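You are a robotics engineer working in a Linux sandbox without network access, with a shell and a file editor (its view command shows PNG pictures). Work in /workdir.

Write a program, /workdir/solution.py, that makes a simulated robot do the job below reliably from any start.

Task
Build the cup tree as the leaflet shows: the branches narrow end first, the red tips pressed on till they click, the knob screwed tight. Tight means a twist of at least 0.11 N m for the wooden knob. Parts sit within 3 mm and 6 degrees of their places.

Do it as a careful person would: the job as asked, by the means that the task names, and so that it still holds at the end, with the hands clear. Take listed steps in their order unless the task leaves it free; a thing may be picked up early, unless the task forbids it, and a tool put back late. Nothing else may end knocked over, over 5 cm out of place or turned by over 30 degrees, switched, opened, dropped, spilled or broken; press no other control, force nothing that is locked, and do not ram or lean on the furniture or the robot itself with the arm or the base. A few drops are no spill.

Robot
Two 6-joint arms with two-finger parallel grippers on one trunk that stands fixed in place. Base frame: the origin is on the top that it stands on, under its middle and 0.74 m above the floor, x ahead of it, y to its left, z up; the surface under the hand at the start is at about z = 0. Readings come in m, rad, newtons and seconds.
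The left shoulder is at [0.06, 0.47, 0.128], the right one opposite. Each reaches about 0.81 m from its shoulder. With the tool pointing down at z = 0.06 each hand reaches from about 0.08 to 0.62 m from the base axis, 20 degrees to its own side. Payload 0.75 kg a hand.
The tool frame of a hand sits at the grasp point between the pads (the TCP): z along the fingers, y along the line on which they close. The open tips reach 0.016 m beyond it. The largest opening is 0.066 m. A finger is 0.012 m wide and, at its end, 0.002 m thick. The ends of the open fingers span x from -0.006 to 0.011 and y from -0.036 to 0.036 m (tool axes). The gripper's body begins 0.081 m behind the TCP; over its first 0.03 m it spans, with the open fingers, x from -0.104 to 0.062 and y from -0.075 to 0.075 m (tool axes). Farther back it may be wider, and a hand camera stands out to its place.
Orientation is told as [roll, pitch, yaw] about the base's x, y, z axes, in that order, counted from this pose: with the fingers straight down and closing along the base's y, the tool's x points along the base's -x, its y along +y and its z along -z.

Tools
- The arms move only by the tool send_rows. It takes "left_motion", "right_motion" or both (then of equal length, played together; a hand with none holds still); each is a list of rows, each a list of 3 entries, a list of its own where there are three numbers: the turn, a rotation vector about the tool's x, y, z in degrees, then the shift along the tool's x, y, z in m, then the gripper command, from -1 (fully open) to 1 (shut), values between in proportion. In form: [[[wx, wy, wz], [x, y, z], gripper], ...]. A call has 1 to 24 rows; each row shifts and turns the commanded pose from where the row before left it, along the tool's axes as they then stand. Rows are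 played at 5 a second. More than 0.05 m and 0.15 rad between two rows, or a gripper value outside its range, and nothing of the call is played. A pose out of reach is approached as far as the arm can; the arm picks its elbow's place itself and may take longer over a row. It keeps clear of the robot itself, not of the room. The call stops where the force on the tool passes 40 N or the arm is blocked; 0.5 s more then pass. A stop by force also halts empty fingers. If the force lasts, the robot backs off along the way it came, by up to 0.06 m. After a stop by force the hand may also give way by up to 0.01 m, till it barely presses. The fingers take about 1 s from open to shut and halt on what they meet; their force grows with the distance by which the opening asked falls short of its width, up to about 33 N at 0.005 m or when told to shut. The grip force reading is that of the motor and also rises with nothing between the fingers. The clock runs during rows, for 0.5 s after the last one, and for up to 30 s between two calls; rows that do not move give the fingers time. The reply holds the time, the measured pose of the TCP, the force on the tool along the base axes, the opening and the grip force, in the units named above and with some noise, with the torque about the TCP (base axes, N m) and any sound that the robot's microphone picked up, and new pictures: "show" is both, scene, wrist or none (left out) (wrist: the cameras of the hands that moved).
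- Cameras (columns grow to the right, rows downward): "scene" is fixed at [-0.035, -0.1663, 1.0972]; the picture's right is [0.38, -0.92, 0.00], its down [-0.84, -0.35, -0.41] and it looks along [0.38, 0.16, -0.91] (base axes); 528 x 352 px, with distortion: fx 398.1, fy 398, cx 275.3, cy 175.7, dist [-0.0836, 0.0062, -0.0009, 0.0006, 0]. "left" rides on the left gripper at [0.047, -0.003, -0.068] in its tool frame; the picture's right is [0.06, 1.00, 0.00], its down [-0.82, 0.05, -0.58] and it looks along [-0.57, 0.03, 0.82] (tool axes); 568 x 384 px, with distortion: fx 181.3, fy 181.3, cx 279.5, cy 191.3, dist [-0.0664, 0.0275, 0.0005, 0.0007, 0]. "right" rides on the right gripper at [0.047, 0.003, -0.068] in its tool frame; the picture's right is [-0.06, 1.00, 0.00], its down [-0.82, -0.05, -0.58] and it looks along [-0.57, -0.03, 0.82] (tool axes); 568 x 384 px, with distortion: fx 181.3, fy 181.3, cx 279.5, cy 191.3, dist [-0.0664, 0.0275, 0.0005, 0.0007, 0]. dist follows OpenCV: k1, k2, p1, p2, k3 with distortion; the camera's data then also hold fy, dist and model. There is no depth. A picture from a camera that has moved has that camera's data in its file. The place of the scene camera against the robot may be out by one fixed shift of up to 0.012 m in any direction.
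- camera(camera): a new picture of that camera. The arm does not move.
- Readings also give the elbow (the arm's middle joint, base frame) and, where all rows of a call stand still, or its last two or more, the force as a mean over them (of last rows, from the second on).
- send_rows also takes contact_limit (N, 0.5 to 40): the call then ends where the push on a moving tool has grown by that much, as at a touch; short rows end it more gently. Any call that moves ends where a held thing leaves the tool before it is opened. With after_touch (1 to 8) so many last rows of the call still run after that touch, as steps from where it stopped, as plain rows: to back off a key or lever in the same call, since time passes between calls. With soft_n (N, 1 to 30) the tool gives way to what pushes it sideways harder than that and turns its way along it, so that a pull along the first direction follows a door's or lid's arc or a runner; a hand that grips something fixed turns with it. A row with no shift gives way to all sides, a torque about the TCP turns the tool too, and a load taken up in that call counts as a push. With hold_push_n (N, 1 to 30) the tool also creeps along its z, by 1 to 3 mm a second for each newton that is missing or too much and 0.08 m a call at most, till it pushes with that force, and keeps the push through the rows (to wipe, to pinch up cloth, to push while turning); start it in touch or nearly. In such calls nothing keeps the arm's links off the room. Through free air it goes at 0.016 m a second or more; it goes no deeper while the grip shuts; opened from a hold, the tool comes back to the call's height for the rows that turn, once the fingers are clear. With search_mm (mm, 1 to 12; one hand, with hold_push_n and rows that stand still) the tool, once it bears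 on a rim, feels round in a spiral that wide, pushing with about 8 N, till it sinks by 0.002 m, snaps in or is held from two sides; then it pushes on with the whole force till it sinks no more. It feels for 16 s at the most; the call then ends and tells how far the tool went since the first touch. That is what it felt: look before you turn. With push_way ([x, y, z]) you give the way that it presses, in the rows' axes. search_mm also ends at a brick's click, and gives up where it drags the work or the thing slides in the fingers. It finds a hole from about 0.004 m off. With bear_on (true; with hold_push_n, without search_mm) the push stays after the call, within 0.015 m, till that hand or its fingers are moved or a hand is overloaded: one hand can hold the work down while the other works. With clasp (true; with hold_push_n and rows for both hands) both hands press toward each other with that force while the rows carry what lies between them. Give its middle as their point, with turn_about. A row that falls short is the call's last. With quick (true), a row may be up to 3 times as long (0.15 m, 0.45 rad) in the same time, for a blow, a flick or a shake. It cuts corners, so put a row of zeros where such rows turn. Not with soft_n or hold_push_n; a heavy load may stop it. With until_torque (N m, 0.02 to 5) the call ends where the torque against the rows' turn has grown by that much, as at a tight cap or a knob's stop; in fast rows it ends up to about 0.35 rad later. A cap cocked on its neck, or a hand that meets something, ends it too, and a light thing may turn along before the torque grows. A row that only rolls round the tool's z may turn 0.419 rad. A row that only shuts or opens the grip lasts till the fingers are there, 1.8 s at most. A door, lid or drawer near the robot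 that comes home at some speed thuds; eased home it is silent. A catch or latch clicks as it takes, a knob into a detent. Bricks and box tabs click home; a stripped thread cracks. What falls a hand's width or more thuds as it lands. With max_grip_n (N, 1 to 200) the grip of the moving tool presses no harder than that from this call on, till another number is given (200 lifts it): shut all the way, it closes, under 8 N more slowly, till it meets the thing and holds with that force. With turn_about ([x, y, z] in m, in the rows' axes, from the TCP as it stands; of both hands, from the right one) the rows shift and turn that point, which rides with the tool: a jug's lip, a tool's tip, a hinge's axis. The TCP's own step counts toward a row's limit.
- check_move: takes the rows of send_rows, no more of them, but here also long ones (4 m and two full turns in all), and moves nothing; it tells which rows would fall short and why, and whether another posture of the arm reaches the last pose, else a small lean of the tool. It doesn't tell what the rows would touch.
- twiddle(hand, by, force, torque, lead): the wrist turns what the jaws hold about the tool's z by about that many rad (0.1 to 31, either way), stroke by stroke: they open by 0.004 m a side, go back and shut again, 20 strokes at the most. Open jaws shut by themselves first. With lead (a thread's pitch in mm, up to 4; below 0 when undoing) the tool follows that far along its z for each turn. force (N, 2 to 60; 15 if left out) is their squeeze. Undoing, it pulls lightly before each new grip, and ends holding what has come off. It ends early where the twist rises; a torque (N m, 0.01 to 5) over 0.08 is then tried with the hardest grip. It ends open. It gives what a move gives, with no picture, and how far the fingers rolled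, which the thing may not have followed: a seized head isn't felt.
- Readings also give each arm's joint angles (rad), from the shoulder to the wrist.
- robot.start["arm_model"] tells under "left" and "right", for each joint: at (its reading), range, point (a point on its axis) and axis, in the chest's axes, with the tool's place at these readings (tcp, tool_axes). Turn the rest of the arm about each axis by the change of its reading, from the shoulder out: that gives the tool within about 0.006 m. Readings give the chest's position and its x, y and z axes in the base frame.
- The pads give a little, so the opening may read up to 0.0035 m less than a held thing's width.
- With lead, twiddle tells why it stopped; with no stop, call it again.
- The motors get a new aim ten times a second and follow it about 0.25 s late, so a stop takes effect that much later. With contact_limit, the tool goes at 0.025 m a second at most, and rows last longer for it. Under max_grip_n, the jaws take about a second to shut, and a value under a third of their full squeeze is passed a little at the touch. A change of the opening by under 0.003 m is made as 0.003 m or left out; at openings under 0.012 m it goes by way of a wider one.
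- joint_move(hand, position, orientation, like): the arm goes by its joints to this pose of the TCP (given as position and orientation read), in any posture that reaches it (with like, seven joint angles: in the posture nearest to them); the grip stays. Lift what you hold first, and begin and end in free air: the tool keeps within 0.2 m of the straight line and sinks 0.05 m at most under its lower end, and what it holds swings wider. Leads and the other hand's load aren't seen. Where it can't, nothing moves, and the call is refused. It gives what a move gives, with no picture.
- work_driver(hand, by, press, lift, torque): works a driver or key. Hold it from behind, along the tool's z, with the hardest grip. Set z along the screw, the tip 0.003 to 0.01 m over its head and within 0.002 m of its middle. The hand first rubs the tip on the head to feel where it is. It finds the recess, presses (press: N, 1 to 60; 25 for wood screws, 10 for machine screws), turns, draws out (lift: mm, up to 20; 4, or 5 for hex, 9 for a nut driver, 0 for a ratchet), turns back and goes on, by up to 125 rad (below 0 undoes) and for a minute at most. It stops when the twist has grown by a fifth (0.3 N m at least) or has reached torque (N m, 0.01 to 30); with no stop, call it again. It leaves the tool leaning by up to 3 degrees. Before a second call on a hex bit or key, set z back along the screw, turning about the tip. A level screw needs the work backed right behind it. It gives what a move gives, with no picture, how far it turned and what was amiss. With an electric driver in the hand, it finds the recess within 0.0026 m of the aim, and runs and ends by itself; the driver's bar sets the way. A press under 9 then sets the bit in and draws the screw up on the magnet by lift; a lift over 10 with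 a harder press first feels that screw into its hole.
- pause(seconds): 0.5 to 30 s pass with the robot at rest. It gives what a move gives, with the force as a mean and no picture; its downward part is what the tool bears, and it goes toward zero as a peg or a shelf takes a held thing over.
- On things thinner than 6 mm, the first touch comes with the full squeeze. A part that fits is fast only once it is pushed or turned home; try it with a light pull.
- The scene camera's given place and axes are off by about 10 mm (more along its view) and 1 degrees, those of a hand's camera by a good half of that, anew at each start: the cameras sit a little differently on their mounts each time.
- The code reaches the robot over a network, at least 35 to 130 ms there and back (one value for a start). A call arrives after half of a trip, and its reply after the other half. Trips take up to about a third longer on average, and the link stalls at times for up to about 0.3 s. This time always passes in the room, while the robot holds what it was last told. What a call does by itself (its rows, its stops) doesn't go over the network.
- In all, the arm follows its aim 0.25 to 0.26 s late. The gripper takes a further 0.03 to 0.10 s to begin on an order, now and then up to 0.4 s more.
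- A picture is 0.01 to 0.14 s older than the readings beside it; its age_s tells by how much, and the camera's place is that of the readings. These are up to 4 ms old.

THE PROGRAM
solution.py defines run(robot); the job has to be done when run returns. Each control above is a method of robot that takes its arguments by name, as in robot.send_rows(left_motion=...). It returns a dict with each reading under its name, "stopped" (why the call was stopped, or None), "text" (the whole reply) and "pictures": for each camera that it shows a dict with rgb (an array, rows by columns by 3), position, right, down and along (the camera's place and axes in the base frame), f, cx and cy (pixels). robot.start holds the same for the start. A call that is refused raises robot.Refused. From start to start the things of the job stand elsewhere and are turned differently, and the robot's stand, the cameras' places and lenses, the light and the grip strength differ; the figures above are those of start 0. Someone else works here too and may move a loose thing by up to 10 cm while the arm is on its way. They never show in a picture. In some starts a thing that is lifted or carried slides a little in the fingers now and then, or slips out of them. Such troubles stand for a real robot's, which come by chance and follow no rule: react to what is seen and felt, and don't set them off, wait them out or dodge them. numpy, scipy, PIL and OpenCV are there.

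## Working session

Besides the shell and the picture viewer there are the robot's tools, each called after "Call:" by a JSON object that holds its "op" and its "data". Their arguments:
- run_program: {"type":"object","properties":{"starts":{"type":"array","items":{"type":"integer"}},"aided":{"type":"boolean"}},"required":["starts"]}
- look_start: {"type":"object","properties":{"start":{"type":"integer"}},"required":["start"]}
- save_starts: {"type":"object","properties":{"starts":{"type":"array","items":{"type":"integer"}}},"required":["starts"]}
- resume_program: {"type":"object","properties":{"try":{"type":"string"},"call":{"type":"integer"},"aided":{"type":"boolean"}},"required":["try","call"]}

Start 0 reads:
time: 0.0
left_position: [0.3466, 0.4333, 0.2914]
left_orientation: [0.004, 0.012, -0.002]
left_force: [-0.9, 1.1, -0.7]
left_wrist_torque: [-0.01, 0.0, 0.0]
left_grip_width: 0.0659
left_gripper_force: 0.0
left_joint angles: [0.127, -0.206, 0.0, 1.585, -0.002, 1.775, 0.126]
left_elbow: [0.0571, 0.4699, 0.4341]
right_position: [0.3009, -0.4694, 0.325]
right_orientation: [0.0, 0.012, 0.005]
right_force: [-0.3, -0.6, -0.5]
right_wrist_torque: [-0.01, -0.04, 0.03]
right_grip_width: 0.0659
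right_gripper_force: 0.1
right_joint angles: [0.002, -0.333, 0.0, 1.587, 0.0, 1.901, -0.003]
right_elbow: [0.018, -0.47, 0.4308]
chest position: [0.0, -0.0001, 0.1281]
chest axes: [[1.0, 0.0, 0.0], [0.0, 1.0, 0.0], [0.0, 0.0, 1.0]]
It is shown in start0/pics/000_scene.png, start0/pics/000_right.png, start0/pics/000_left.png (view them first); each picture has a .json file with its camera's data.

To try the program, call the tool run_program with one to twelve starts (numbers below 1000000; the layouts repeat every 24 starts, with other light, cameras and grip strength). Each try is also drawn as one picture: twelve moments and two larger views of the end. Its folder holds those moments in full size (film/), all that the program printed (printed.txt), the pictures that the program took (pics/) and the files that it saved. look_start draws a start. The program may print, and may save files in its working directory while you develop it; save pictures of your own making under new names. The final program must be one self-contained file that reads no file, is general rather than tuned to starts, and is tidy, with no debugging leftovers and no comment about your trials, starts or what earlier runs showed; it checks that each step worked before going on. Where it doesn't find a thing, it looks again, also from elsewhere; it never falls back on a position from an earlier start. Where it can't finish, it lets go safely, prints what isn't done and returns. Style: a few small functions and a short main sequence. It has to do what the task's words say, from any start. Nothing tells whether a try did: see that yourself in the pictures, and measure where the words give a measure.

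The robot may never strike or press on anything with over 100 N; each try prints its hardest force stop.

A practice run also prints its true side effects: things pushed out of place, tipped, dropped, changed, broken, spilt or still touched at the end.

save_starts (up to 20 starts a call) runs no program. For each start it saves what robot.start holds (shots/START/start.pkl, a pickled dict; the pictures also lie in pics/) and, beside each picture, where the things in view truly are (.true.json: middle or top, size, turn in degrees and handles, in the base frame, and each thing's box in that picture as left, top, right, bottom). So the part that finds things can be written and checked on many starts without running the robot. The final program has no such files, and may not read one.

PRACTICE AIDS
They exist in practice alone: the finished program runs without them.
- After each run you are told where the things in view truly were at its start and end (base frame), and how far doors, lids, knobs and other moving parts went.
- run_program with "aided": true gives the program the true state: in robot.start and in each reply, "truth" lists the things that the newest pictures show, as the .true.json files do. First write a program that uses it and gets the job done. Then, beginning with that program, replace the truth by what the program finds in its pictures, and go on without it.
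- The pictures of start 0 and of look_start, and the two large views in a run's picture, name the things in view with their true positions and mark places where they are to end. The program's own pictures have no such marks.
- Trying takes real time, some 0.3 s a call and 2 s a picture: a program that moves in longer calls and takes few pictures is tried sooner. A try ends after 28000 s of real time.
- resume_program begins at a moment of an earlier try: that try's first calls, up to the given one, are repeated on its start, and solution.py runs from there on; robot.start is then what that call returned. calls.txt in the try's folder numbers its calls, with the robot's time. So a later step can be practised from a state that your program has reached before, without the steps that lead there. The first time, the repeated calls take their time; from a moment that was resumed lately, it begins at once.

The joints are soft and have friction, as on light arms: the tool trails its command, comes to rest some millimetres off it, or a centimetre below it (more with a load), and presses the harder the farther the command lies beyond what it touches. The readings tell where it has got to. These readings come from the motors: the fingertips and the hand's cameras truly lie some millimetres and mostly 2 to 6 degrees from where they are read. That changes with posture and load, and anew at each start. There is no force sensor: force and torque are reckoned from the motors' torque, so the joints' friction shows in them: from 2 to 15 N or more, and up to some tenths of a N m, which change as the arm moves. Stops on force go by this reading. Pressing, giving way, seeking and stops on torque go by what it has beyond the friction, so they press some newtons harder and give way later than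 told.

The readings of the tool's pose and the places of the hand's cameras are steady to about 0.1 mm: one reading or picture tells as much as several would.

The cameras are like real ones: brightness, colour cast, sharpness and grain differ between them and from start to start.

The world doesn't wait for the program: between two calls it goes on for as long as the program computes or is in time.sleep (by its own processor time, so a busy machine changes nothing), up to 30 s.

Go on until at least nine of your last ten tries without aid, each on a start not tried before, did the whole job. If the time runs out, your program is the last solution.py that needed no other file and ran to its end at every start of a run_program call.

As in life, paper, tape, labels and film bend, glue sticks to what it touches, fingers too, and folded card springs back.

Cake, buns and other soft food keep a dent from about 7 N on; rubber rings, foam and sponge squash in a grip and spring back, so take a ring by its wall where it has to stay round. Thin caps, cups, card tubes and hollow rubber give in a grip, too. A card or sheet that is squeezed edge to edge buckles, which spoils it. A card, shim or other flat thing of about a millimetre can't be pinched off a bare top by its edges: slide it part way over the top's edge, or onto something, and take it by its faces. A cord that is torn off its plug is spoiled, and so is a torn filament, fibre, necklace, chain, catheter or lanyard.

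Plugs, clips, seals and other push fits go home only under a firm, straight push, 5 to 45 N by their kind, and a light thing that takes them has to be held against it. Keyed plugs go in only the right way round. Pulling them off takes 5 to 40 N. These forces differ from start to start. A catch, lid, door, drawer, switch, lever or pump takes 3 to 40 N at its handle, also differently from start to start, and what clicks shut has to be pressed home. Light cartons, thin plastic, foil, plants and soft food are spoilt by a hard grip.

```bash
cd /workdir; ls -laR . | head -50; cat start0/pics/*.json; nproc; free -g; python3 -V
```

```text
.:
total 16
drwxr-xr-x  4 agent agent 4096 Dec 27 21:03 .
drwxr-xr-x 22 root  root  4096 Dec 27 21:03 ..
drwxr-xr-x  2 agent agent 4096 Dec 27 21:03 pics
drwxr-xr-x  3 agent agent 4096 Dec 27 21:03 start0

./pics:
total 8
drwxr-xr-x 2 agent agent 4096 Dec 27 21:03 .
drwxr-xr-x 4 agent agent 4096 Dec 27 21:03 ..

./start0:
total 12
drwxr-xr-x 3 agent agent 4096 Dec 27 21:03 .
drwxr-xr-x 4 agent agent 4096 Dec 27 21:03 ..
drwxr-xr-x 2 agent agent 4096 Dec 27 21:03 pics

./start0/pics:
total 884
drwxr-xr-x 2 agent agent   4096 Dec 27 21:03 .
drwxr-xr-x 3 agent agent   4096 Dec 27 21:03 ..
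-rw-r--r-- 1 agent agent    274 Jan  1  1970 000_left.json
-rw-r--r-- 1 agent agent 291821 Jan  1  1970 000_left.png
-rw-r--r-- 1 agent agent    275 Jan  1  1970 000_right.json
-rw-r--r-- 1 agent agent 284221 Jan  1  1970 000_right.png
-rw-r--r-- 1 agent agent    277 Jan  1  1970 000_scene.json
-rw-r--r-- 1 agent agent 299020 Jan  1  1970 000_scene.png
{"position": [0.3004, 0.4304, 0.3602], "right": [-0.0601, 0.9982, 0.0034], "down": [0.8229, 0.0476, 0.566], "along": [0.5649, 0.0368, -0.8243], "f": 181.3, "cx": 279.5, "cy": 191.3, "fy": 181.3, "dist": [-0.0664, 0.0275, 0.0005, 0.0007, 0], "model": "radial", "age_s": 0.02}{"position": [0.2541, -0.467, 0.394], "right": [0.0533, 0.9986, -0.001], "down": [0.8235, -0.0434, 0.5657], "along": [0.5648, -0.031, -0.8246], "f": 181.3, "cx": 279.5, "cy": 191.3, "fy": 181.3, "dist": [-0.0664, 0.0275, 0.0005, 0.0007, 0], "model": "radial", "age_s": 0.031}{"position": [-0.035, -0.1663, 1.0972], "right": [0.3844, -0.9231, 0.0], "down": [-0.843, -0.3511, -0.4076], "along": [0.3763, 0.1567, -0.9132], "f": 398.1, "cx": 275.3, "cy": 175.7, "fy": 398.0, "dist": [-0.0836, 0.0062, -0.0009, 0.0006, 0], "model": "radial", "age_s": 0.109}2
               total        used        free      shared  buff/cache   available
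Mem:               3           0           3           0           0           3
Swap:              0           0           0
Python 3.13.15
```

View /workdir/start0/pics/000_scene.png

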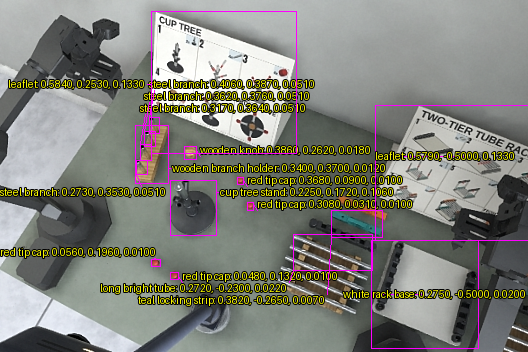

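View /workdir/start0/pics/000_right.png

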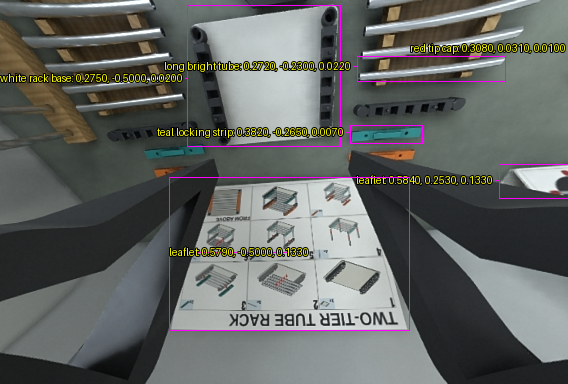

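View /workdir/start0/pics/000_left.png

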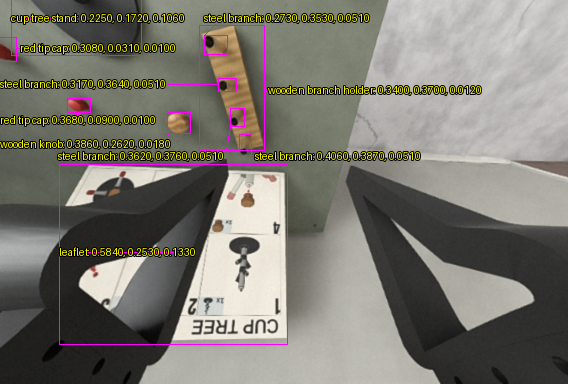

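Call:
{"op": "save_starts", "data": {"starts": [0,1,2,3,4,5,6,7,8,9,10,11,12,13,14,15,16,17,18,19]}}

```text
shots/0: start.pkl, pics/000_scene.true.json, pics/000_right.true.json, pics/000_left.true.json
shots/1: start.pkl, pics/000_scene.true.json, pics/000_right.true.json, pics/000_left.true.json
shots/2: start.pkl, pics/000_scene.true.json, pics/000_right.true.json, pics/000_left.true.json
shots/3: start.pkl, pics/000_scene.true.json, pics/000_right.true.json, pics/000_left.true.json
shots/4: start.pkl, pics/000_scene.true.json, pics/000_right.true.json, pics/000_left.true.json
shots/5: start.pkl, pics/000_scene.true.json, pics/000_right.true.json, pics/000_left.true.json
shots/6: start.pkl, pics/000_scene.true.json, pics/000_right.true.json, pics/000_left.true.json
shots/7: start.pkl, pics/000_scene.true.json, pics/000_right.true.json, pics/000_left.true.json
shots/8: start.pkl, pics/000_scene.true.json, pics/000_right.true.json, pics/000_left.true.json
shots/9: start.pkl, pics/000_scene.true.json, pics/000_right.true.json, pics/000_left.true.json
shots/10: start.pkl, pics/000_scene.true.json, pics/000_right.true.json, pics/000_left.true.json
shots/11: start.pkl, pics/000_scene.true.json, pics/000_right.true.json, pics/000_left.true.json
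shots/12: start.pkl, pics/000_scene.true.json, pics/000_right.true.json, pics/000_left.true.json
shots/13: start.pkl, pics/000_scene.true.json, pics/000_right.true.json, pics/000_left.true.json
shots/14: start.pkl, pics/000_scene.true.json, pics/000_right.true.json, pics/000_left.true.json
shots/15: start.pkl, pics/000_scene.true.json, pics/000_right.true.json, pics/000_left.true.json
shots/16: start.pkl, pics/000_scene.true.json, pics/000_right.true.json, pics/000_left.true.json
shots/17: start.pkl, pics/000_scene.true.json, pics/000_right.true.json, pics/000_left.true.json
shots/18: start.pkl, pics/000_scene.true.json, pics/000_right.true.json, pics/000_left.true.json
shots/19: start.pkl, pics/000_scene.true.json, pics/000_right.true.json, pics/000_left.true.json
```

Call:
{"op": "look_start", "data": {"start": 1}}

```text
time: 0.0
left_position: [0.2843, 0.3075, 0.3353]
left_orientation: [0.007, 0.009, 0.0]
left_force: [-0.6, -0.2, -0.6]
left_wrist_torque: [-0.01, -0.01, 0.01]
left_grip_width: 0.0659
left_gripper_force: 0.1
left_joint angles: [0.628, -0.206, 0.0, 1.433, 0.0, 1.927, 0.627]
left_elbow: [0.0571, 0.472, 0.434]
right_position: [0.3007, -0.4702, 0.3252]
right_orientation: [-0.001, 0.011, 0.0]
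right_force: [0.0, -1.1, 0.1]
right_wrist_torque: [0.0, -0.02, -0.01]
right_grip_width: 0.0659
right_gripper_force: 0.0
right_joint angles: [0.002, -0.333, 0.0, 1.587, -0.003, 1.901, 0.002]
right_elbow: [0.0179, -0.4701, 0.4311]
chest position: [0.0, -0.0, 0.1277]
chest axes: [[1.0, 0.0, 0.0], [0.0, 1.0, 0.0], [0.0, 0.0, 1.0]]
pictures: runs/002_start1/pics/000_scene.png, runs/002_start1/pics/000_right.png, runs/002_start1/pics/000_left.png
```

```bash
cd /workdir; ls -R shots/0 runs | head -40; cat shots/0/pics/000_scene.true.json; echo; cat shots/0/pics/000_left.true.json; python3 -c "
import pickle
s=pickle.load(open('shots/0/start.pkl','rb'))
for k,v in s.items():
    if k=='pictures':
        for c,p in v.items(): print(c,{a:(b if a!='rgb' else b.shape) for a,b in p.items()})
    else: print(k,repr(v))
"; pip list 2>/dev/null
```

```text
runs:
002_start1

runs/002_start1:
pics

runs/002_start1/pics:
000_left.json
000_left.png
000_right.json
000_right.png
000_scene.json
000_scene.png

shots/0:
pics
start.pkl

shots/0/pics:
000_left.json
000_left.png
000_left.true.json
000_right.json
000_right.png
000_right.true.json
000_scene.json
000_scene.png
000_scene.true.json
{"time_s": 0.0, "things": [{"name": "cup tree stand", "centre": [0.225, 0.172, 0.106], "size": [0.13, 0.13, 0.211], "yaw": 104.0, "tilt": 0, "foot_top_z": [0.0, 0.211], "box": [170, 180, 216, 235]}, {"name": "steel branch", "centre": [0.273, 0.353, 0.051], "size": [0.013, 0.013, 0.09], "yaw": -75.0, "tilt": 0, "foot_top_z": [0.006, 0.096], "box": [136, 160, 147, 174]}, {"name": "steel branch", "centre": [0.317, 0.364, 0.051], "size": [0.013, 0.013, 0.09], "yaw": -75.0, "tilt": 0, "foot_top_z": [0.006, 0.096], "box": [140, 144, 151, 160]}, {"name": "steel branch", "centre": [0.362, 0.376, 0.051], "size": [0.013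, 0.013, 0.09], "yaw": -75.0, "tilt": 0, "foot_top_z": [0.006, 0.096], "box": [144, 131, 155, 146]}, {"name": "steel branch", "centre": [0.406, 0.387, 0.051], "size": [0.013, 0.013, 0.09], "yaw": -75.0, "tilt": 0, "foot_top_z": [0.006, 0.096], "box": [149, 117, 159, 133]}, {"name": "red tip cap", "centre": [0.368, 0.09, 0.01], "size": [0.018, 0.018, 0.019], "yaw": -108.0, "tilt": 0, "foot_top_z": [0.0, 0.019], "box": [237, 177, 243, 184]}, {"name": "red tip cap", "centre": [0.308, 0.031, 0.01], "size": [0.018, 0.018, 0.019], "yaw": 145.0, "tilt": 0, "foot_top_z": [0.0, 0.019], "box": [247, 202, 253, 210]}, {"name": "red tip cap", "centre": [0.056, 0.196, 0.01], "size": [0.018, 0.018, 0.019], "yaw": -175.0, "tilt": 0, "foot_top_z": [0.0, 0.019], "box": [151, 259, 160, 266]}, {"name": "red tip cap", "centre": [0.048, 0.132, 0.01], "size": [0.018, 0.018, 0.019], "yaw": -134.0, "tilt": 0, "foot_top_z": [0.0, 0.019], "box": [170, 272, 178, 279]}, {"name": "wooden knob", "centre": [0.386, 0.262, 0.018], "size": [0.034, 0.034, 0.035], "yaw": 137.0, "tilt": 0, "foot_top_z": [0.0, 0.035], "box": [184, 146, 196, 159]}, {"name": "wooden branch holder", "centre": [0.34, 0.37, 0.012], "size": [0.182, 0.048, 0.024], "yaw": 15.0, "tilt": 0, "foot_top_z": [0.0, 0.024], "box": [135, 125, 168, 183]}, {"name": "white rack base", "centre": [0.275, -0.5, 0.02], "size": [0.244, 0.208, 0.04], "yaw": -90.0, "tilt": 0, "foot_top_z": [0.0, 0.04], "box": [371, 240, 478, 348]}, {"name": "leaflet", "centre": [0.584, 0.253, 0.133], "size": [0.42, 0.193, 0.265], "yaw": -90.0, "tilt": 0, "foot_top_z": [0.0, 0.265], "box": [151, 11, 296, 153]}, {"name": "leaflet", "centre": [0.579, -0.5, 0.133], "size": [0.42, 0.193, 0.265], "yaw": -90.0, "tilt": 0, "foot_top_z": [0.0, 0.265], "box": [375, 105, 557, 240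]}, {"name": "long bright tube", "centre": [0.272, -0.23, 0.022], "size": [0.22, 0.012, 0.012], "yaw": -90.0, "tilt": 0, "foot_top_z": [0.016, 0.028], "box": [293, 234, 372, 270]}, {"name": "teal locking strip", "centre": [0.382, -0.265, 0.007], "size": [0.02, 0.144, 0.014], "yaw": 0.0, "tilt": 0, "foot_top_z": [0.0, 0.014], "box": [331, 210, 382, 237]}]}
{"time_s": 0.0, "things": [{"name": "cup tree stand", "centre": [0.225, 0.172, 0.106], "size": [0.13, 0.13, 0.211], "yaw": 104.0, "tilt": 0, "foot_top_z": [0.0, 0.211], "box": [11, -23, 141, 55]}, {"name": "steel branch", "centre": [0.273, 0.353, 0.051], "size": [0.013, 0.013, 0.09], "yaw": -75.0, "tilt": 0, "foot_top_z": [0.006, 0.096], "box": [204, 35, 227, 54]}, {"name": "steel branch", "centre": [0.317, 0.364, 0.051], "size": [0.013, 0.013, 0.09], "yaw": -75.0, "tilt": 0, "foot_top_z": [0.006, 0.096], "box": [218, 78, 236, 91]}, {"name": "steel branch", "centre": [0.362, 0.376, 0.051], "size": [0.013, 0.013, 0.09], "yaw": -75.0, "tilt": 0, "foot_top_z": [0.006, 0.096], "box": [230, 108, 244, 126]}, {"name": "steel branch", "centre": [0.406, 0.387, 0.051], "size": [0.013, 0.013, 0.09], "yaw": -75.0, "tilt": 0, "foot_top_z": [0.006, 0.096], "box": [239, 134, 251, 155]}, {"name": "red tip cap", "centre": [0.368, 0.09, 0.01], "size": [0.018, 0.018, 0.019], "yaw": -108.0, "tilt": 0, "foot_top_z": [0.0, 0.019], "box": [67, 98, 90, 112]}, {"name": "red tip cap", "centre": [0.308, 0.031, 0.01], "size": [0.018, 0.018, 0.019], "yaw": 145.0, "tilt": 0, "foot_top_z": [0.0, 0.019], "box": [-29, 37, 16, 61]}, {"name": "red tip cap", "centre": [0.056, 0.196, 0.01], "size": [0.018, 0.018, 0.019], "yaw": -175.0, "tilt": 0, "foot_top_z": [0.0, 0.019]}, {"name": "red tip cap", "centre": [0.048, 0.132, 0.01], "size": [0.018, 0.018, 0.019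], "yaw": -134.0, "tilt": 0, "foot_top_z": [0.0, 0.019]}, {"name": "wooden knob", "centre": [0.386, 0.262, 0.018], "size": [0.034, 0.034, 0.035], "yaw": 137.0, "tilt": 0, "foot_top_z": [0.0, 0.035], "box": [167, 112, 190, 133]}, {"name": "wooden branch holder", "centre": [0.34, 0.37, 0.012], "size": [0.182, 0.048, 0.024], "yaw": 15.0, "tilt": 0, "foot_top_z": [0.0, 0.024], "box": [199, 25, 264, 150]}, {"name": "white rack base", "centre": [0.275, -0.5, 0.02], "size": [0.244, 0.208, 0.04], "yaw": -90.0, "tilt": 0, "foot_top_z": [0.0, 0.04]}, {"name": "leaflet", "centre": [0.584, 0.253, 0.133], "size": [0.42, 0.193, 0.265], "yaw": -90.0, "tilt": 0, "foot_top_z": [0.0, 0.265], "box": [59, 164, 287, 344]}, {"name": "leaflet", "centre": [0.579, -0.5, 0.133], "size": [0.42, 0.193, 0.265], "yaw": -90.0, "tilt": 0, "foot_top_z": [0.0, 0.265]}, {"name": "long bright tube", "centre": [0.272, -0.23, 0.022], "size": [0.22, 0.012, 0.012], "yaw": -90.0, "tilt": 0, "foot_top_z": [0.016, 0.028]}, {"name": "teal locking strip", "centre": [0.382, -0.265, 0.007], "size": [0.02, 0.144, 0.014], "yaw": 0.0, "tilt": 0, "foot_top_z": [0.0, 0.014]}]}stopped None
text 'time: 0.0\nleft_position: [0.3466, 0.4333, 0.2914]\nleft_orientation: [0.004, 0.012, -0.002]\nleft_force: [-0.9, 1.1, -0.7]\nleft_wrist_torque: [-0.01, 0.0, 0.0]\nleft_grip_width: 0.0659\nleft_gripper_force: 0.0\nleft_joint angles: [0.127, -0.206, 0.0, 1.585, -0.002, 1.775, 0.126]\nleft_elbow: [0.0571, 0.4699, 0.4341]\nright_position: [0.3009, -0.4694, 0.325]\nright_orientation: [0.0, 0.012, 0.005]\nright_force: [-0.3, -0.6, -0.5]\nright_wrist_torque: [-0.01, -0.04, 0.03]\nright_grip_width: 0.0659\nright_gripper_force: 0.1\nright_joint angles: [0.002, -0.333, 0.0, 1.587, 0.0, 1.901, -0.003]\nright_elbow: [0.018, -0.47, 0.4308]\nchest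 position: [0.0, -0.0001, 0.1281]\nchest axes: [[1.0, 0.0, 0.0], [0.0, 1.0, 0.0], [0.0, 0.0, 1.0]]'
time 0.0
left_position [0.3466, 0.4333, 0.2914]
left_orientation [0.004, 0.012, -0.002]
left_force [-0.9, 1.1, -0.7]
left_wrist_torque [-0.01, 0.0, 0.0]
left_grip_width 0.0659
left_gripper_force 0.0
left_joint angles [0.127, -0.206, 0.0, 1.585, -0.002, 1.775, 0.126]
left_elbow [0.0571, 0.4699, 0.4341]
right_position [0.3009, -0.4694, 0.325]
right_orientation [0.0, 0.012, 0.005]
right_force [-0.3, -0.6, -0.5]
right_wrist_torque [-0.01, -0.04, 0.03]
right_grip_width 0.0659
right_gripper_force 0.1
right_joint angles [0.002, -0.333, 0.0, 1.587, 0.0, 1.901, -0.003]
right_elbow [0.018, -0.47, 0.4308]
chest position [0.0, -0.0001, 0.1281]
chest axes [[1.0, 0.0, 0.0], [0.0, 1.0, 0.0], [0.0, 0.0, 1.0]]
scene {'position': array([-0.035 , -0.1663,  1.0972]), 'right': array([ 0.3844, -0.9231,  0.    ]), 'down': array([-0.843 , -0.3511, -0.4076]), 'along': array([ 0.3763,  0.1567, -0.9132]), 'f': 398.1, 'cx': 275.3, 'cy': 175.7, 'fy': 398.0, 'dist': array([-0.0836,  0.0062, -0.0009,  0.0006,  0.    ]), 'model': 'radial', 'age_s': 0.109, 'rgb': (352, 528, 3)}
right {'position': array([ 0.2541, -0.467 ,  0.394 ]), 'right': array([ 0.0533,  0.9986, -0.001 ]), 'down': array([ 0.8235, -0.0434,  0.5657]), 'along': array([ 0.5648, -0.031 , -0.8246]), 'f': 181.3, 'cx': 279.5, 'cy': 191.3, 'fy': 181.3, 'dist': array([-0.0664,  0.0275,  0.0005,  0.0007,  0.    ]), 'model': 'radial', 'age_s': 0.031, 'rgb': (384, 568, 3)}
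left {'position': array([0.3004, 0.4304, 0.3602]), 'right': array([-0.0601,  0.9982,  0.0034]), 'down': array([0.8229, 0.0476, 0.566 ]), 'along': array([ 0.5649,  0.0368, -0.8243]), 'f': 181.3, 'cx': 279.5, 'cy': 191.3, 'fy': 181.3, 'dist': array([-0.0664,  0.0275,  0.0005,  0.0007,  0.    ]), 'model': 'radial', 'age_s': 0.02, 'rgb': (384, 568, 3)}
arm_model {'left': {'at': [0.12793, -0.20595, 0.0, 1.58493, -0.0014, 1.77535, 0.12549], 'range': [[-3.05433, 3.05433], [-1.81514, 1.22173], [0.0, 0.0], [0.03491, 3.10669], [-3.05433, 3.05433], [-1.8326, 2.19911], [-3.05433, 3.05433]], 'point': [[0.06, 0.47, -0.048], [0.06, 0.47, 0.0], [0.06, 0.47, 0.0], [0.057, 0.4704, 0.3059], [0.2517, 0.4453, 0.344], [0.3491, 0.4328, 0.363], [0.3478, 0.4331, 0.2583]], 'axis': [[0.0, 0.0, -1.0], [0.1275, 0.9918, 0.0], [0.0, 0.0, 0.0], [0.1275, 0.9918, 0.0], [-0.9737, 0.1252, -0.1906], [0.1273, 0.9919, 0.0014], [0.0125, -0.003, 0.9999]], 'slides': [False, False, False, False, False, False, False], 'tcp': [0.3466, 0.4334, 0.1633], 'tool_axes': [[-0.9999, 0.0013, 0.0117], [0.0014, 1.0, 0.003], [-0.0117, 0.003, -0.9999]]}, 'right': {'at': [0.00209, -0.33301, 0.0, 1.58616, 0.0, 1.90119, -0.00349], 'range': [[-3.05433, 3.05433], [-1.81514, 1.22173], [0.0, 0.0], [0.03491, 3.10669], [-3.05433, 3.05433], [-1.8326, 2.19911], [-3.05433, 3.05433]], 'point': [[0.06, -0.47, -0.048], [0.06, -0.47, 0.0], [0.06, -0.47, 0.0], [0.0182, -0.4701, 0.303], [0.2082, -0.4697, 0.3655], [0.3032, -0.4695, 0.3967], [0.3019, -0.4695, 0.292]], 'axis': [[0.0, 0.0, 1.0], [-0.0021, 1.0, 0.0], [0.0, 0.0, 0.0], [-0.0021, 1.0, 0.0], [0.95, 0.002, 0.3123], [-0.0021, 1.0, 0.0001], [-0.0127, 0.0, -0.9999]], 'slides': [False, False, False, False, False, False, False], 'tcp': [0.3008, -0.4695, 0.197], 'tool_axes': [[-0.9999, -0.0048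, 0.0119], [-0.0048, 1.0, 0.0001], [-0.0119, 0.0, -0.9999]]}}
```

View /workdir/runs/002_start1/pics/000_scene.png

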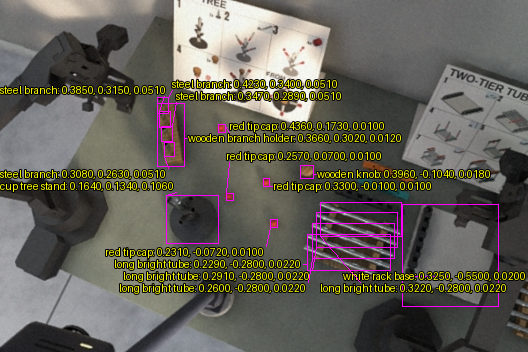

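Call:
{"op": "save_starts", "data": {"starts": [20,21,22,23,24,25,26,27,28,29,30,31,32,33,34,35,36,37,38,39]}}

```text
shots/20: start.pkl, pics/000_scene.true.json, pics/000_right.true.json, pics/000_left.true.json
shots/21: start.pkl, pics/000_scene.true.json, pics/000_right.true.json, pics/000_left.true.json
shots/22: start.pkl, pics/000_scene.true.json, pics/000_right.true.json, pics/000_left.true.json
shots/23: start.pkl, pics/000_scene.true.json, pics/000_right.true.json, pics/000_left.true.json
shots/24: start.pkl, pics/000_scene.true.json, pics/000_right.true.json, pics/000_left.true.json
shots/25: start.pkl, pics/000_scene.true.json, pics/000_right.true.json, pics/000_left.true.json
shots/26: start.pkl, pics/000_scene.true.json, pics/000_right.true.json, pics/000_left.true.json
shots/27: start.pkl, pics/000_scene.true.json, pics/000_right.true.json, pics/000_left.true.json
shots/28: start.pkl, pics/000_scene.true.json, pics/000_right.true.json, pics/000_left.true.json
shots/29: start.pkl, pics/000_scene.true.json, pics/000_right.true.json, pics/000_left.true.json
shots/30: start.pkl, pics/000_scene.true.json, pics/000_right.true.json, pics/000_left.true.json
shots/31: start.pkl, pics/000_scene.true.json, pics/000_right.true.json, pics/000_left.true.json
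shots/32: start.pkl, pics/000_scene.true.json, pics/000_right.true.json, pics/000_left.true.json
shots/33: start.pkl, pics/000_scene.true.json, pics/000_right.true.json, pics/000_left.true.json
shots/34: start.pkl, pics/000_scene.true.json, pics/000_right.true.json, pics/000_left.true.json
shots/35: start.pkl, pics/000_scene.true.json, pics/000_right.true.json, pics/000_left.true.json
shots/36: start.pkl, pics/000_scene.true.json, pics/000_right.true.json, pics/000_left.true.json
shots/37: start.pkl, pics/000_scene.true.json, pics/000_right.true.json, pics/000_left.true.json
shots/38: start.pkl, pics/000_scene.true.json, pics/000_right.true.json, pics/000_left.true.json
shots/39: start.pkl, pics/000_scene.true.json, pics/000_right.true.json, pics/000_left.true.json
```

```bash
cd /workdir; mkdir -p v; python3 -c "
import pickle,json,cv2,numpy as np
for i in range(20):
    t=json.load(open(f'shots/{i}/pics/000_scene.true.json'))['things']
    s=pickle.load(open(f'shots/{i}/start.pkl','rb'))
    print(i,'L',s['left_position'],'R',s['right_position'],'cam',s['pictures']['scene']['position'],s['pictures']['scene']['rgb'].shape, s['pictures']['left']['rgb'].shape,s['pictures']['left']['f'])
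    for n in ['cup tree stand','wooden branch holder','wooden knob','red tip cap','leaflet']:
        print('   ',n,[(x['centre'][:2],x['yaw']) for x in t if x['name']==n], [x['size'] for x in t if x['name']==n][:1])
ims=[pickle.load(open(f'shots/{i}/start.pkl','rb'))['pictures']['scene']['rgb'] for i in range(12)]
ims=[cv2.resize(m,(528,352)) for m in ims]
M=np.vstack([np.hstack(ims[i*3:i*3+3]) for i in range(4)])
cv2.imwrite('v/a.png',M[...,::-1])
"
```

```text
0 L [0.3466, 0.4333, 0.2914] R [0.3009, -0.4694, 0.325] cam [-0.035  -0.1663  1.0972] (352, 528, 3) (384, 568, 3) 181.3
    cup tree stand [([0.225, 0.172], 104.0)] [[0.13, 0.13, 0.211]]
    wooden branch holder [([0.34, 0.37], 15.0)] [[0.182, 0.048, 0.024]]
    wooden knob [([0.386, 0.262], 137.0)] [[0.034, 0.034, 0.035]]
    red tip cap [([0.368, 0.09], -108.0), ([0.308, 0.031], 145.0), ([0.056, 0.196], -175.0), ([0.048, 0.132], -134.0)] [[0.018, 0.018, 0.019]]
    leaflet [([0.584, 0.253], -90.0), ([0.579, -0.5], -90.0)] [[0.42, 0.193, 0.265]]
1 L [0.2843, 0.3075, 0.3353] R [0.3007, -0.4702, 0.3252] cam [ 0.0158 -0.1779  1.0976] (352, 528, 3) (384, 568, 3) 181.3
    cup tree stand [([0.164, 0.134], 180.0)] [[0.13, 0.13, 0.211]]
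    wooden branch holder [([0.366, 0.302], 34.0)] [[0.182, 0.048, 0.024]]
    wooden knob [([0.396, -0.104], 3.0)] [[0.034, 0.034, 0.035]]
    red tip cap [([0.33, -0.01], -56.0), ([0.257, 0.07], 79.0), ([0.436, 0.173], -134.0), ([0.231, -0.072], -169.0)] [[0.018, 0.018, 0.019]]
    leaflet [] []
2 L [0.3466, 0.3892, 0.3078] R [0.3006, -0.4695, 0.3253] cam [-0.0771 -0.4546  0.9037] (352, 528, 3) (384, 568, 3) 181.3
    cup tree stand [([0.335, 0.124], -5.0)] [[0.13, 0.13, 0.211]]
    wooden branch holder [([0.412, 0.354], 14.0)] [[0.182, 0.048, 0.024]]
    wooden knob [([0.408, -0.009], -123.0)] [[0.034, 0.034, 0.035]]
    red tip cap [([0.203, 0.226], 169.0), ([0.332, -0.039], -72.0), ([0.235, 0.164], -87.0), ([0.146, 0.078], 138.0)] [[0.018, 0.018, 0.019]]
    leaflet [] []
3 L [0.2401, 0.343, 0.375] R [0.3007, -0.4694, 0.3247] cam [-0.0223 -0.1198  1.0859] (352, 528, 3) (384, 568, 3) 181.3
    cup tree stand [([0.257, 0.101], 111.0)] [[0.13, 0.13, 0.211]]
    wooden branch holder [([0.293, 0.322], -9.0)] [[0.182, 0.048, 0.024]]
    wooden knob [([0.338, -0.152], 10.0)] [[0.034, 0.034, 0.035]]
    red tip cap [([0.21, -0.062], 137.0), ([0.332, 0.235], 142.0), ([0.387, -0.054], 108.0), ([0.387, 0.002], 37.0)] [[0.018, 0.018, 0.019]]
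    leaflet [] []
4 L [0.4226, 0.3975, 0.2587] R [0.3007, -0.4703, 0.3251] cam [0.0266 0.0918 1.0683] (352, 528, 3) (384, 568, 3) 181.3
    cup tree stand [([0.287, 0.107], 111.0)] [[0.13, 0.13, 0.211]]
    wooden branch holder [([0.276, 0.267], 0.0)] [[0.182, 0.048, 0.024]]
    wooden knob [([0.421, 0.07], -167.0)] [[0.034, 0.034, 0.035]]
    red tip cap [([0.099, 0.096], 88.0), ([0.422, 0.153], -92.0), ([0.198, -0.028], 170.0), ([0.331, -0.065], 110.0)] [[0.018, 0.018, 0.019]]
    leaflet [([0.566, 0.122], -87.0)] [[0.42, 0.193, 0.265]]
5 L [0.2763, 0.3731, 0.3071] R [0.3007, -0.4703, 0.3254] cam [-0.2111 -0.4141  0.9721] (352, 528, 3) (384, 568, 3) 181.3
    cup tree stand [([0.191, 0.123], 175.0)] [[0.13, 0.13, 0.211]]
    wooden branch holder [([0.226, 0.325], 5.0)] [[0.182, 0.048, 0.024]]
    wooden knob [([0.498, -0.004], 32.0)] [[0.034, 0.034, 0.035]]
    red tip cap [([0.337, 0.015], -32.0), ([0.164, 0.241], 109.0), ([0.302, 0.262], -39.0), ([0.377, 0.189], -21.0)] [[0.018, 0.018, 0.019]]
    leaflet [([0.579, -0.5], -90.0), ([0.564, 0.272], -93.0)] [[0.42, 0.193, 0.265]]
6 L [0.3135, 0.2774, 0.3287] R [0.3465, -0.0659, 0.2576] cam [-0.1432  0.126   1.2755] (352, 528, 3) (384, 568, 3) 181.3
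    cup tree stand [([0.289, 0.037], -94.0)] [[0.13, 0.13, 0.211]]
    wooden branch holder [([0.336, 0.289], -1.0)] [[0.182, 0.048, 0.024]]
    wooden knob [([0.476, -0.025], 41.0)] [[0.034, 0.034, 0.035]]
    red tip cap [([0.347, 0.182], 136.0), ([0.299, -0.104], -26.0), ([0.398, 0.184], -77.0), ([0.428, 0.08], -123.0)] [[0.018, 0.018, 0.019]]
    leaflet [] []
7 L [0.2706, 0.3196, 0.3669] R [0.3008, -0.4695, 0.3252] cam [-0.1263 -0.498   0.9498] (352, 528, 3) (384, 568, 3) 181.3
    cup tree stand [([0.373, 0.173], -99.0)] [[0.13, 0.13, 0.211]]
    wooden branch holder [] []
    wooden knob [([0.494, 0.047], 138.0)] [[0.034, 0.034, 0.035]]
    red tip cap [([0.155, 0.06], 128.0), ([0.231, 0.202], 171.0), ([0.469, -0.039], -171.0), ([0.371, 0.039], 98.0)] [[0.018, 0.018, 0.019]]
    leaflet [] []
8 L [0.3064, 0.4306, 0.2962] R [0.301, -0.4706, 0.325] cam [0.0964 0.1307 1.0721] (352, 528, 3) (384, 568, 3) 181.3
    cup tree stand [([0.217, 0.146], 65.0)] [[0.13, 0.13, 0.211]]
    wooden branch holder [([0.237, 0.32], 8.0)] [[0.182, 0.048, 0.024]]
    wooden knob [([0.35, 0.12], 83.0)] [[0.034, 0.034, 0.035]]
    red tip cap [([0.382, -0.12], 6.0), ([0.354, -0.024], -163.0), ([0.492, 0.144], 111.0), ([0.377, 0.049], -28.0)] [[0.018, 0.018, 0.019]]
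    leaflet [] []
9 L [0.302, 0.395, 0.3345] R [0.3008, -0.4703, 0.325] cam [ 0.0039 -0.2311  1.0181] (352, 528, 3) (384, 568, 3) 181.3
    cup tree stand [([0.274, 0.156], 0.0)] [[0.13, 0.13, 0.211]]
    wooden branch holder [([0.318, 0.293], 11.0)] [[0.182, 0.048, 0.024]]
    wooden knob [([0.357, 0.019], 114.0)] [[0.034, 0.034, 0.035]]
    red tip cap [([0.392, -0.1], 16.0), ([0.458, 0.087], -26.0), ([0.13, -0.094], 69.0), ([0.406, 0.082], 105.0)] [[0.018, 0.018, 0.019]]
    leaflet [] []
10 L [0.317, 0.3314, 0.2595] R [0.2868, -0.0354, 0.2572] cam [0.0346 0.1861 1.0306] (352, 528, 3) (384, 568, 3) 181.3
    cup tree stand [([0.336, 0.134], -33.0)] [[0.13, 0.13, 0.211]]
    wooden branch holder [([0.225, 0.293], -7.0)] [[0.182, 0.048, 0.024]]
    wooden knob [([0.342, -0.074], 142.0)] [[0.034, 0.034, 0.035]]
    red tip cap [([0.248, -0.047], -33.0), ([0.213, -0.125], -52.0), ([0.193, 0.02], -29.0), ([0.288, -0.066], -72.0)] [[0.018, 0.018, 0.019]]
    leaflet [([0.582, 0.278], -91.0)] [[0.42, 0.193, 0.265]]
11 L [0.27, 0.3955, 0.3444] R [0.3009, -0.4696, 0.3248] cam [-0.0253 -0.2727  1.0169] (352, 528, 3) (384, 568, 3) 181.3
    cup tree stand [([0.187, 0.118], -23.0)] [[0.13, 0.13, 0.211]]
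    wooden branch holder [([0.315, 0.321], 9.0)] [[0.182, 0.048, 0.024]]
    wooden knob [([0.447, -0.192], -68.0)] [[0.034, 0.034, 0.035]]
    red tip cap [([0.244, -0.131], -156.0), ([0.244, -0.058], -86.0), ([0.353, 0.192], 43.0), ([0.254, -0.011], 172.0)] [[0.018, 0.018, 0.019]]
    leaflet [] []
12 L [0.2894, 0.3494, 0.3699] R [0.3007, -0.4699, 0.3251] cam [ 0.0892 -0.1301  1.1674] (352, 528, 3) (384, 568, 3) 181.3
    cup tree stand [([0.141, 0.156], -180.0)] [[0.13, 0.13, 0.211]]
    wooden branch holder [([0.364, 0.339], 1.0)] [[0.182, 0.048, 0.024]]
    wooden knob [([0.468, 0.025], -122.0)] [[0.034, 0.034, 0.035]]
    red tip cap [([0.37, 0.063], 24.0), ([0.446, 0.113], -42.0), ([0.524, 0.269], 36.0), ([0.305, 0.274], -3.0)] [[0.018, 0.018, 0.019]]
    leaflet [] []
13 L [0.3346, 0.2504, 0.2585] R [0.3363, -0.1078, 0.2569] cam [0.0431 0.2208 1.025 ] (352, 528, 3) (384, 568, 3) 181.3
    cup tree stand [([0.222, -0.022], 159.0)] [[0.13, 0.13, 0.211]]
    wooden branch holder [([0.208, 0.193], -6.0)] [[0.182, 0.048, 0.024]]
    wooden knob [([0.396, 0.144], -72.0)] [[0.034, 0.034, 0.035]]
    red tip cap [([0.224, 0.098], 6.0), ([0.398, -0.147], -80.0), ([0.449, 0.007], 152.0), ([0.381, 0.046], 90.0)] [[0.018, 0.018, 0.019]]
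    leaflet [([0.561, 0.249], -90.0)] [[0.42, 0.193, 0.265]]
14 L [0.3431, 0.2907, 0.2586] R [0.2854, -0.0466, 0.2846] cam [0.048  0.3699 0.9832] (352, 528, 3) (384, 568, 3) 181.3
    cup tree stand [([0.367, 0.032], -83.0)] [[0.13, 0.13, 0.211]]
    wooden branch holder [([0.341, 0.25], -2.0)] [[0.182, 0.048, 0.024]]
    wooden knob [([0.418, 0.165], -123.0)] [[0.034, 0.034, 0.035]]
    red tip cap [([0.264, 0.071], 105.0), ([0.211, 0.078], 128.0), ([0.124, -0.069], 7.0), ([0.374, -0.097], -66.0)] [[0.018, 0.018, 0.019]]
    leaflet [([0.614, 0.226], -97.0)] [[0.42, 0.193, 0.265]]
15 L [0.2707, 0.2283, 0.3089] R [0.3007, -0.4702, 0.3252] cam [ 0.048  -0.3084  1.0664] (352, 528, 3) (384, 568, 3) 181.3
    cup tree stand [([0.237, 0.073], 56.0)] [[0.13, 0.13, 0.211]]
    wooden branch holder [([0.296, 0.304], -18.0)] [[0.182, 0.048, 0.024]]
    wooden knob [([0.39, -0.124], 171.0)] [[0.034, 0.034, 0.035]]
    red tip cap [([0.075, -0.008], 111.0), ([0.341, -0.083], 98.0), ([0.154, -0.127], -45.0), ([0.361, -0.001], 91.0)] [[0.018, 0.018, 0.019]]
    leaflet [] []
16 L [0.3441, 0.4216, 0.2595] R [0.3005, -0.4703, 0.3256] cam [-0.0983  0.2017  1.152 ] (352, 528, 3) (384, 568, 3) 181.3
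    cup tree stand [([0.222, 0.275], -81.0)] [[0.13, 0.13, 0.211]]
    wooden branch holder [([0.329, 0.407], -8.0)] [[0.182, 0.048, 0.024]]
    wooden knob [([0.393, 0.153], -85.0)] [[0.034, 0.034, 0.035]]
    red tip cap [([0.265, 0.076], 37.0), ([0.268, 0.119], 23.0), ([0.343, 0.185], -40.0), ([0.461, 0.035], -40.0)] [[0.018, 0.018, 0.019]]
    leaflet [([0.602, 0.379], -98.0), ([0.629, -0.45], -90.0)] [[0.42, 0.193, 0.265]]
17 L [0.3185, 0.4146, 0.3422] R [0.301, -0.4704, 0.3256] cam [-0.052  -0.1272  1.1687] (352, 528, 3) (384, 568, 3) 181.3
    cup tree stand [([0.223, 0.118], -98.0)] [[0.13, 0.13, 0.211]]
    wooden branch holder [([0.237, 0.331], -20.0)] [[0.182, 0.048, 0.024]]
    wooden knob [([0.371, 0.023], -65.0)] [[0.034, 0.034, 0.035]]
    red tip cap [([0.209, 0.015], -171.0), ([0.094, 0.14], -112.0), ([0.435, 0.162], -24.0), ([0.261, -0.014], -177.0)] [[0.018, 0.018, 0.019]]
    leaflet [] []
18 L [0.2519, 0.3871, 0.3125] R [0.3009, -0.4708, 0.325] cam [0.0314 0.0807 1.0876] (352, 528, 3) (384, 568, 3) 181.3
    cup tree stand [([0.396, 0.23], -88.0)] [[0.13, 0.13, 0.211]]
    wooden branch holder [([0.327, 0.377], 2.0)] [[0.182, 0.048, 0.024]]
    wooden knob [([0.391, 0.108], -10.0)] [[0.034, 0.034, 0.035]]
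    red tip cap [([0.23, 0.136], 81.0), ([0.322, -0.05], -140.0), ([0.221, 0.212], -94.0), ([0.438, 0.062], -89.0)] [[0.018, 0.018, 0.019]]
    leaflet [] []
19 L [0.3137, 0.3299, 0.3465] R [0.3007, -0.4704, 0.3252] cam [-0.0669 -0.7053  0.7915] (352, 528, 3) (384, 568, 3) 181.3
    cup tree stand [([0.249, 0.205], 86.0)] [[0.13, 0.13, 0.211]]
    wooden branch holder [([0.25, 0.367], 18.0)] [[0.182, 0.048, 0.024]]
    wooden knob [([0.369, 0.102], 21.0)] [[0.034, 0.034, 0.035]]
    red tip cap [([0.451, 0.092], 166.0), ([0.203, 0.1], 170.0), ([0.384, 0.201], -152.0), ([0.298, -0.071], 9.0)] [[0.018, 0.018, 0.019]]
    leaflet [] []
```

View /workdir/v/a.png

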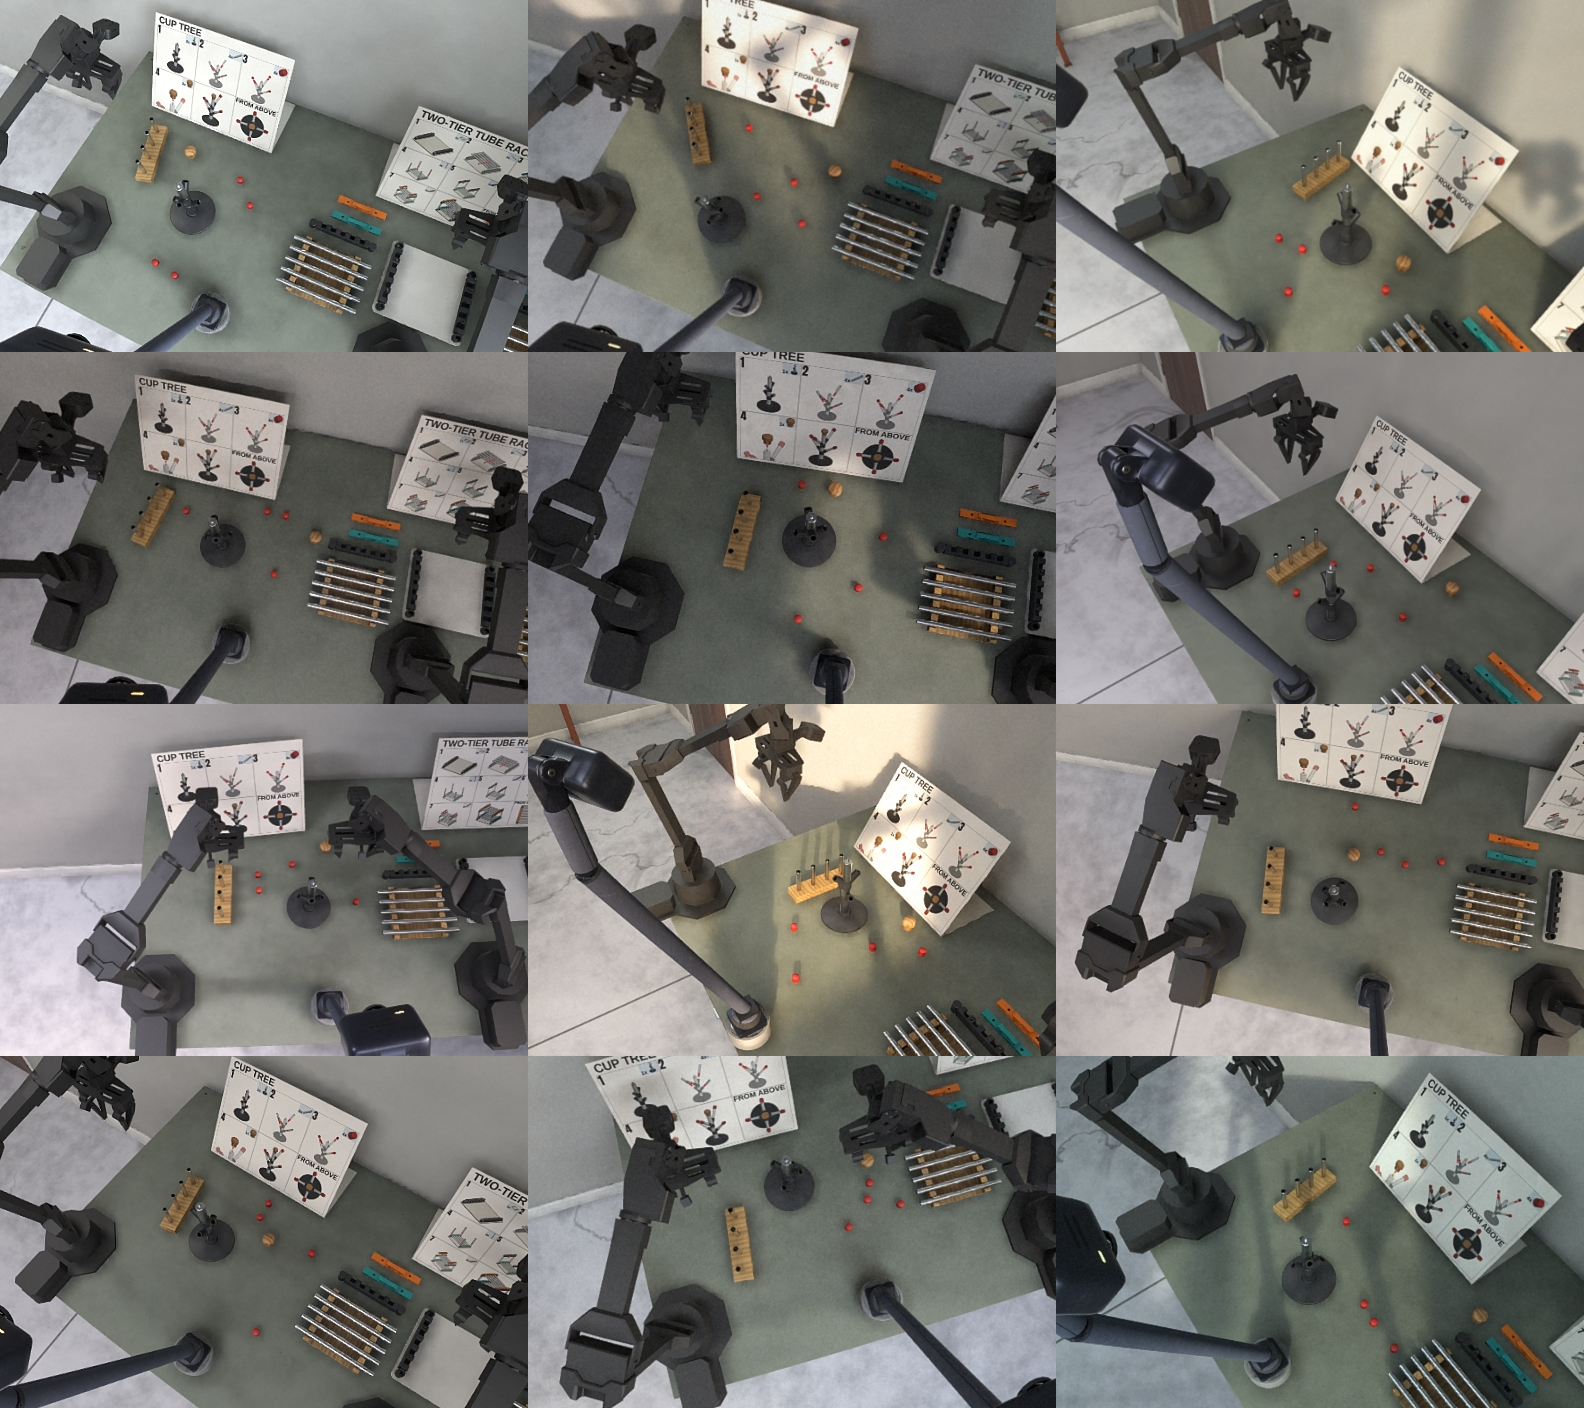

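```bash
cd /workdir; cat > explore_lib.txt <<'EOF'
import numpy as np, cv2, os, sys, pickle, time
from scipy.spatial.transform import Rotation as Rot
R0=np.diag([-1.,1,-1])
def ori2R(o): return Rot.from_euler('xyz',o).as_matrix()@R0
def R2ori(R): return Rot.from_matrix(R@R0.T).as_euler('xyz')
def rpy(r,p,y): return ori2R(np.radians([r,p,y]))
def unit(v): v=np.asarray(v,float); return v/np.linalg.norm(v)
class Arm:
    def __init__(s,robot,side):
        s.r=robot;s.side=side;s.last=robot.start
        s.p,s.R=s.meas();s.g=-1.
    def meas(s): return np.array(s.last[s.side+'_position']),ori2R(s.last[s.side+'_orientation'])
    def rows(s,p,R,step=0.045,ang=0.14,n=None):
        d=np.asarray(p)-s.p; w=Rot.from_matrix(s.R.T@R).as_rotvec()
        n=n or max(1,int(np.ceil(max(np.linalg.norm(d)/step,np.linalg.norm(w)/ang))))
        out=[];Rc=s.R.copy()
        for i in range(n):
            out.append([np.degrees(w/n).tolist(),(Rc.T@d/n).tolist(),s.g])
            Rc=Rc@Rot.from_rotvec(w/n).as_matrix()
        return out
    def go(s,p,R,hold=0,step=0.045,ang=0.14,**k):
        rows=s.rows(p,R,step,ang)+[[[0,0,0],[0,0,0],s.g]]*hold
        for i in range(0,len(rows),24):
            s.last=s.r.send_rows(**{s.side+'_motion':rows[i:i+24]},**k)
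            if s.last['stopped']: print('STOP',s.last['stopped']);break
        s.p,s.R=np.array(p,float),R
        pm,Rm=s.meas()
        print('go',np.round(p,4),'err mm',np.round(1000*(pm-s.p),1),'deg',np.round(np.degrees(Rot.from_matrix(Rm@R.T).as_rotvec()),1),'F',s.last[s.side+'_force'],'t',s.last['time'])
        return s.last
    def look(s,cam_pos,target,up):
        # tool pose for camera
        pass
SH=[]
def snap(robot,cam,tag=''):
    r=robot.camera(camera=cam); SH.append((tag,cam,r)); pickle.dump(SH,open('shots.pkl','wb')); return r
EOF
cat explore_lib.txt > solution.py; cat >> solution.py <<'EOF'
def run(robot):
    print(os.getcwd(), sys.version, os.listdir('.'), [a for a in dir(robot) if a[0]!='_'])
    print(robot.start.get('truth'))
    L=Arm(robot,'left')
    r=L.go([0.33,0.34,0.30],rpy(0,-25,0)); print(r['text'])
    r=snap(robot,'left'); print(r['text'], r.keys())
    L.go([0.42,0.36,0.27],rpy(0,-25,0)); snap(robot,'left')
    L.go([0.42,0.25,0.27],rpy(0,-25,0)); snap(robot,'left')
    L.go([0.42,0.14,0.27],rpy(0,-25,0)); snap(robot,'left')
    L.go([0.40,0.14,0.27],rpy(0,-25,0))
    L.go([0.26,0.172,0.27],rpy(0,0,0)); snap(robot,'left')
    L.go([0.26,0.172,0.27],rpy(0,20,0)); snap(robot,'left')
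    L.go([0.225,0.172,0.25],rpy(0,0,-60)); snap(robot,'left')
    L.go([0.225,0.26,0.25],rpy(0,0,-90)); snap(robot,'left')
    L.go([0.225,0.26,0.17],rpy(0,-20,-90)); snap(robot,'left')
    L.go([0.225,0.26,0.25],rpy(0,0,-90))
    L.go([0.30,0.36,0.2],rpy(0,0,0))
    L.go([0.30,0.36,0.13],rpy(0,0,0)); snap(robot,'left')
    L.go([0.36,0.262,0.13],rpy(0,0,0)); snap(robot,'left')
    L.go([0.38,0.262,0.06],rpy(0,0,0)); snap(robot,'left')
    L.go([0.38,0.262,0.13],rpy(0,0,0))
    snap(robot,'scene')
EOF
```

```text
(no output)
```

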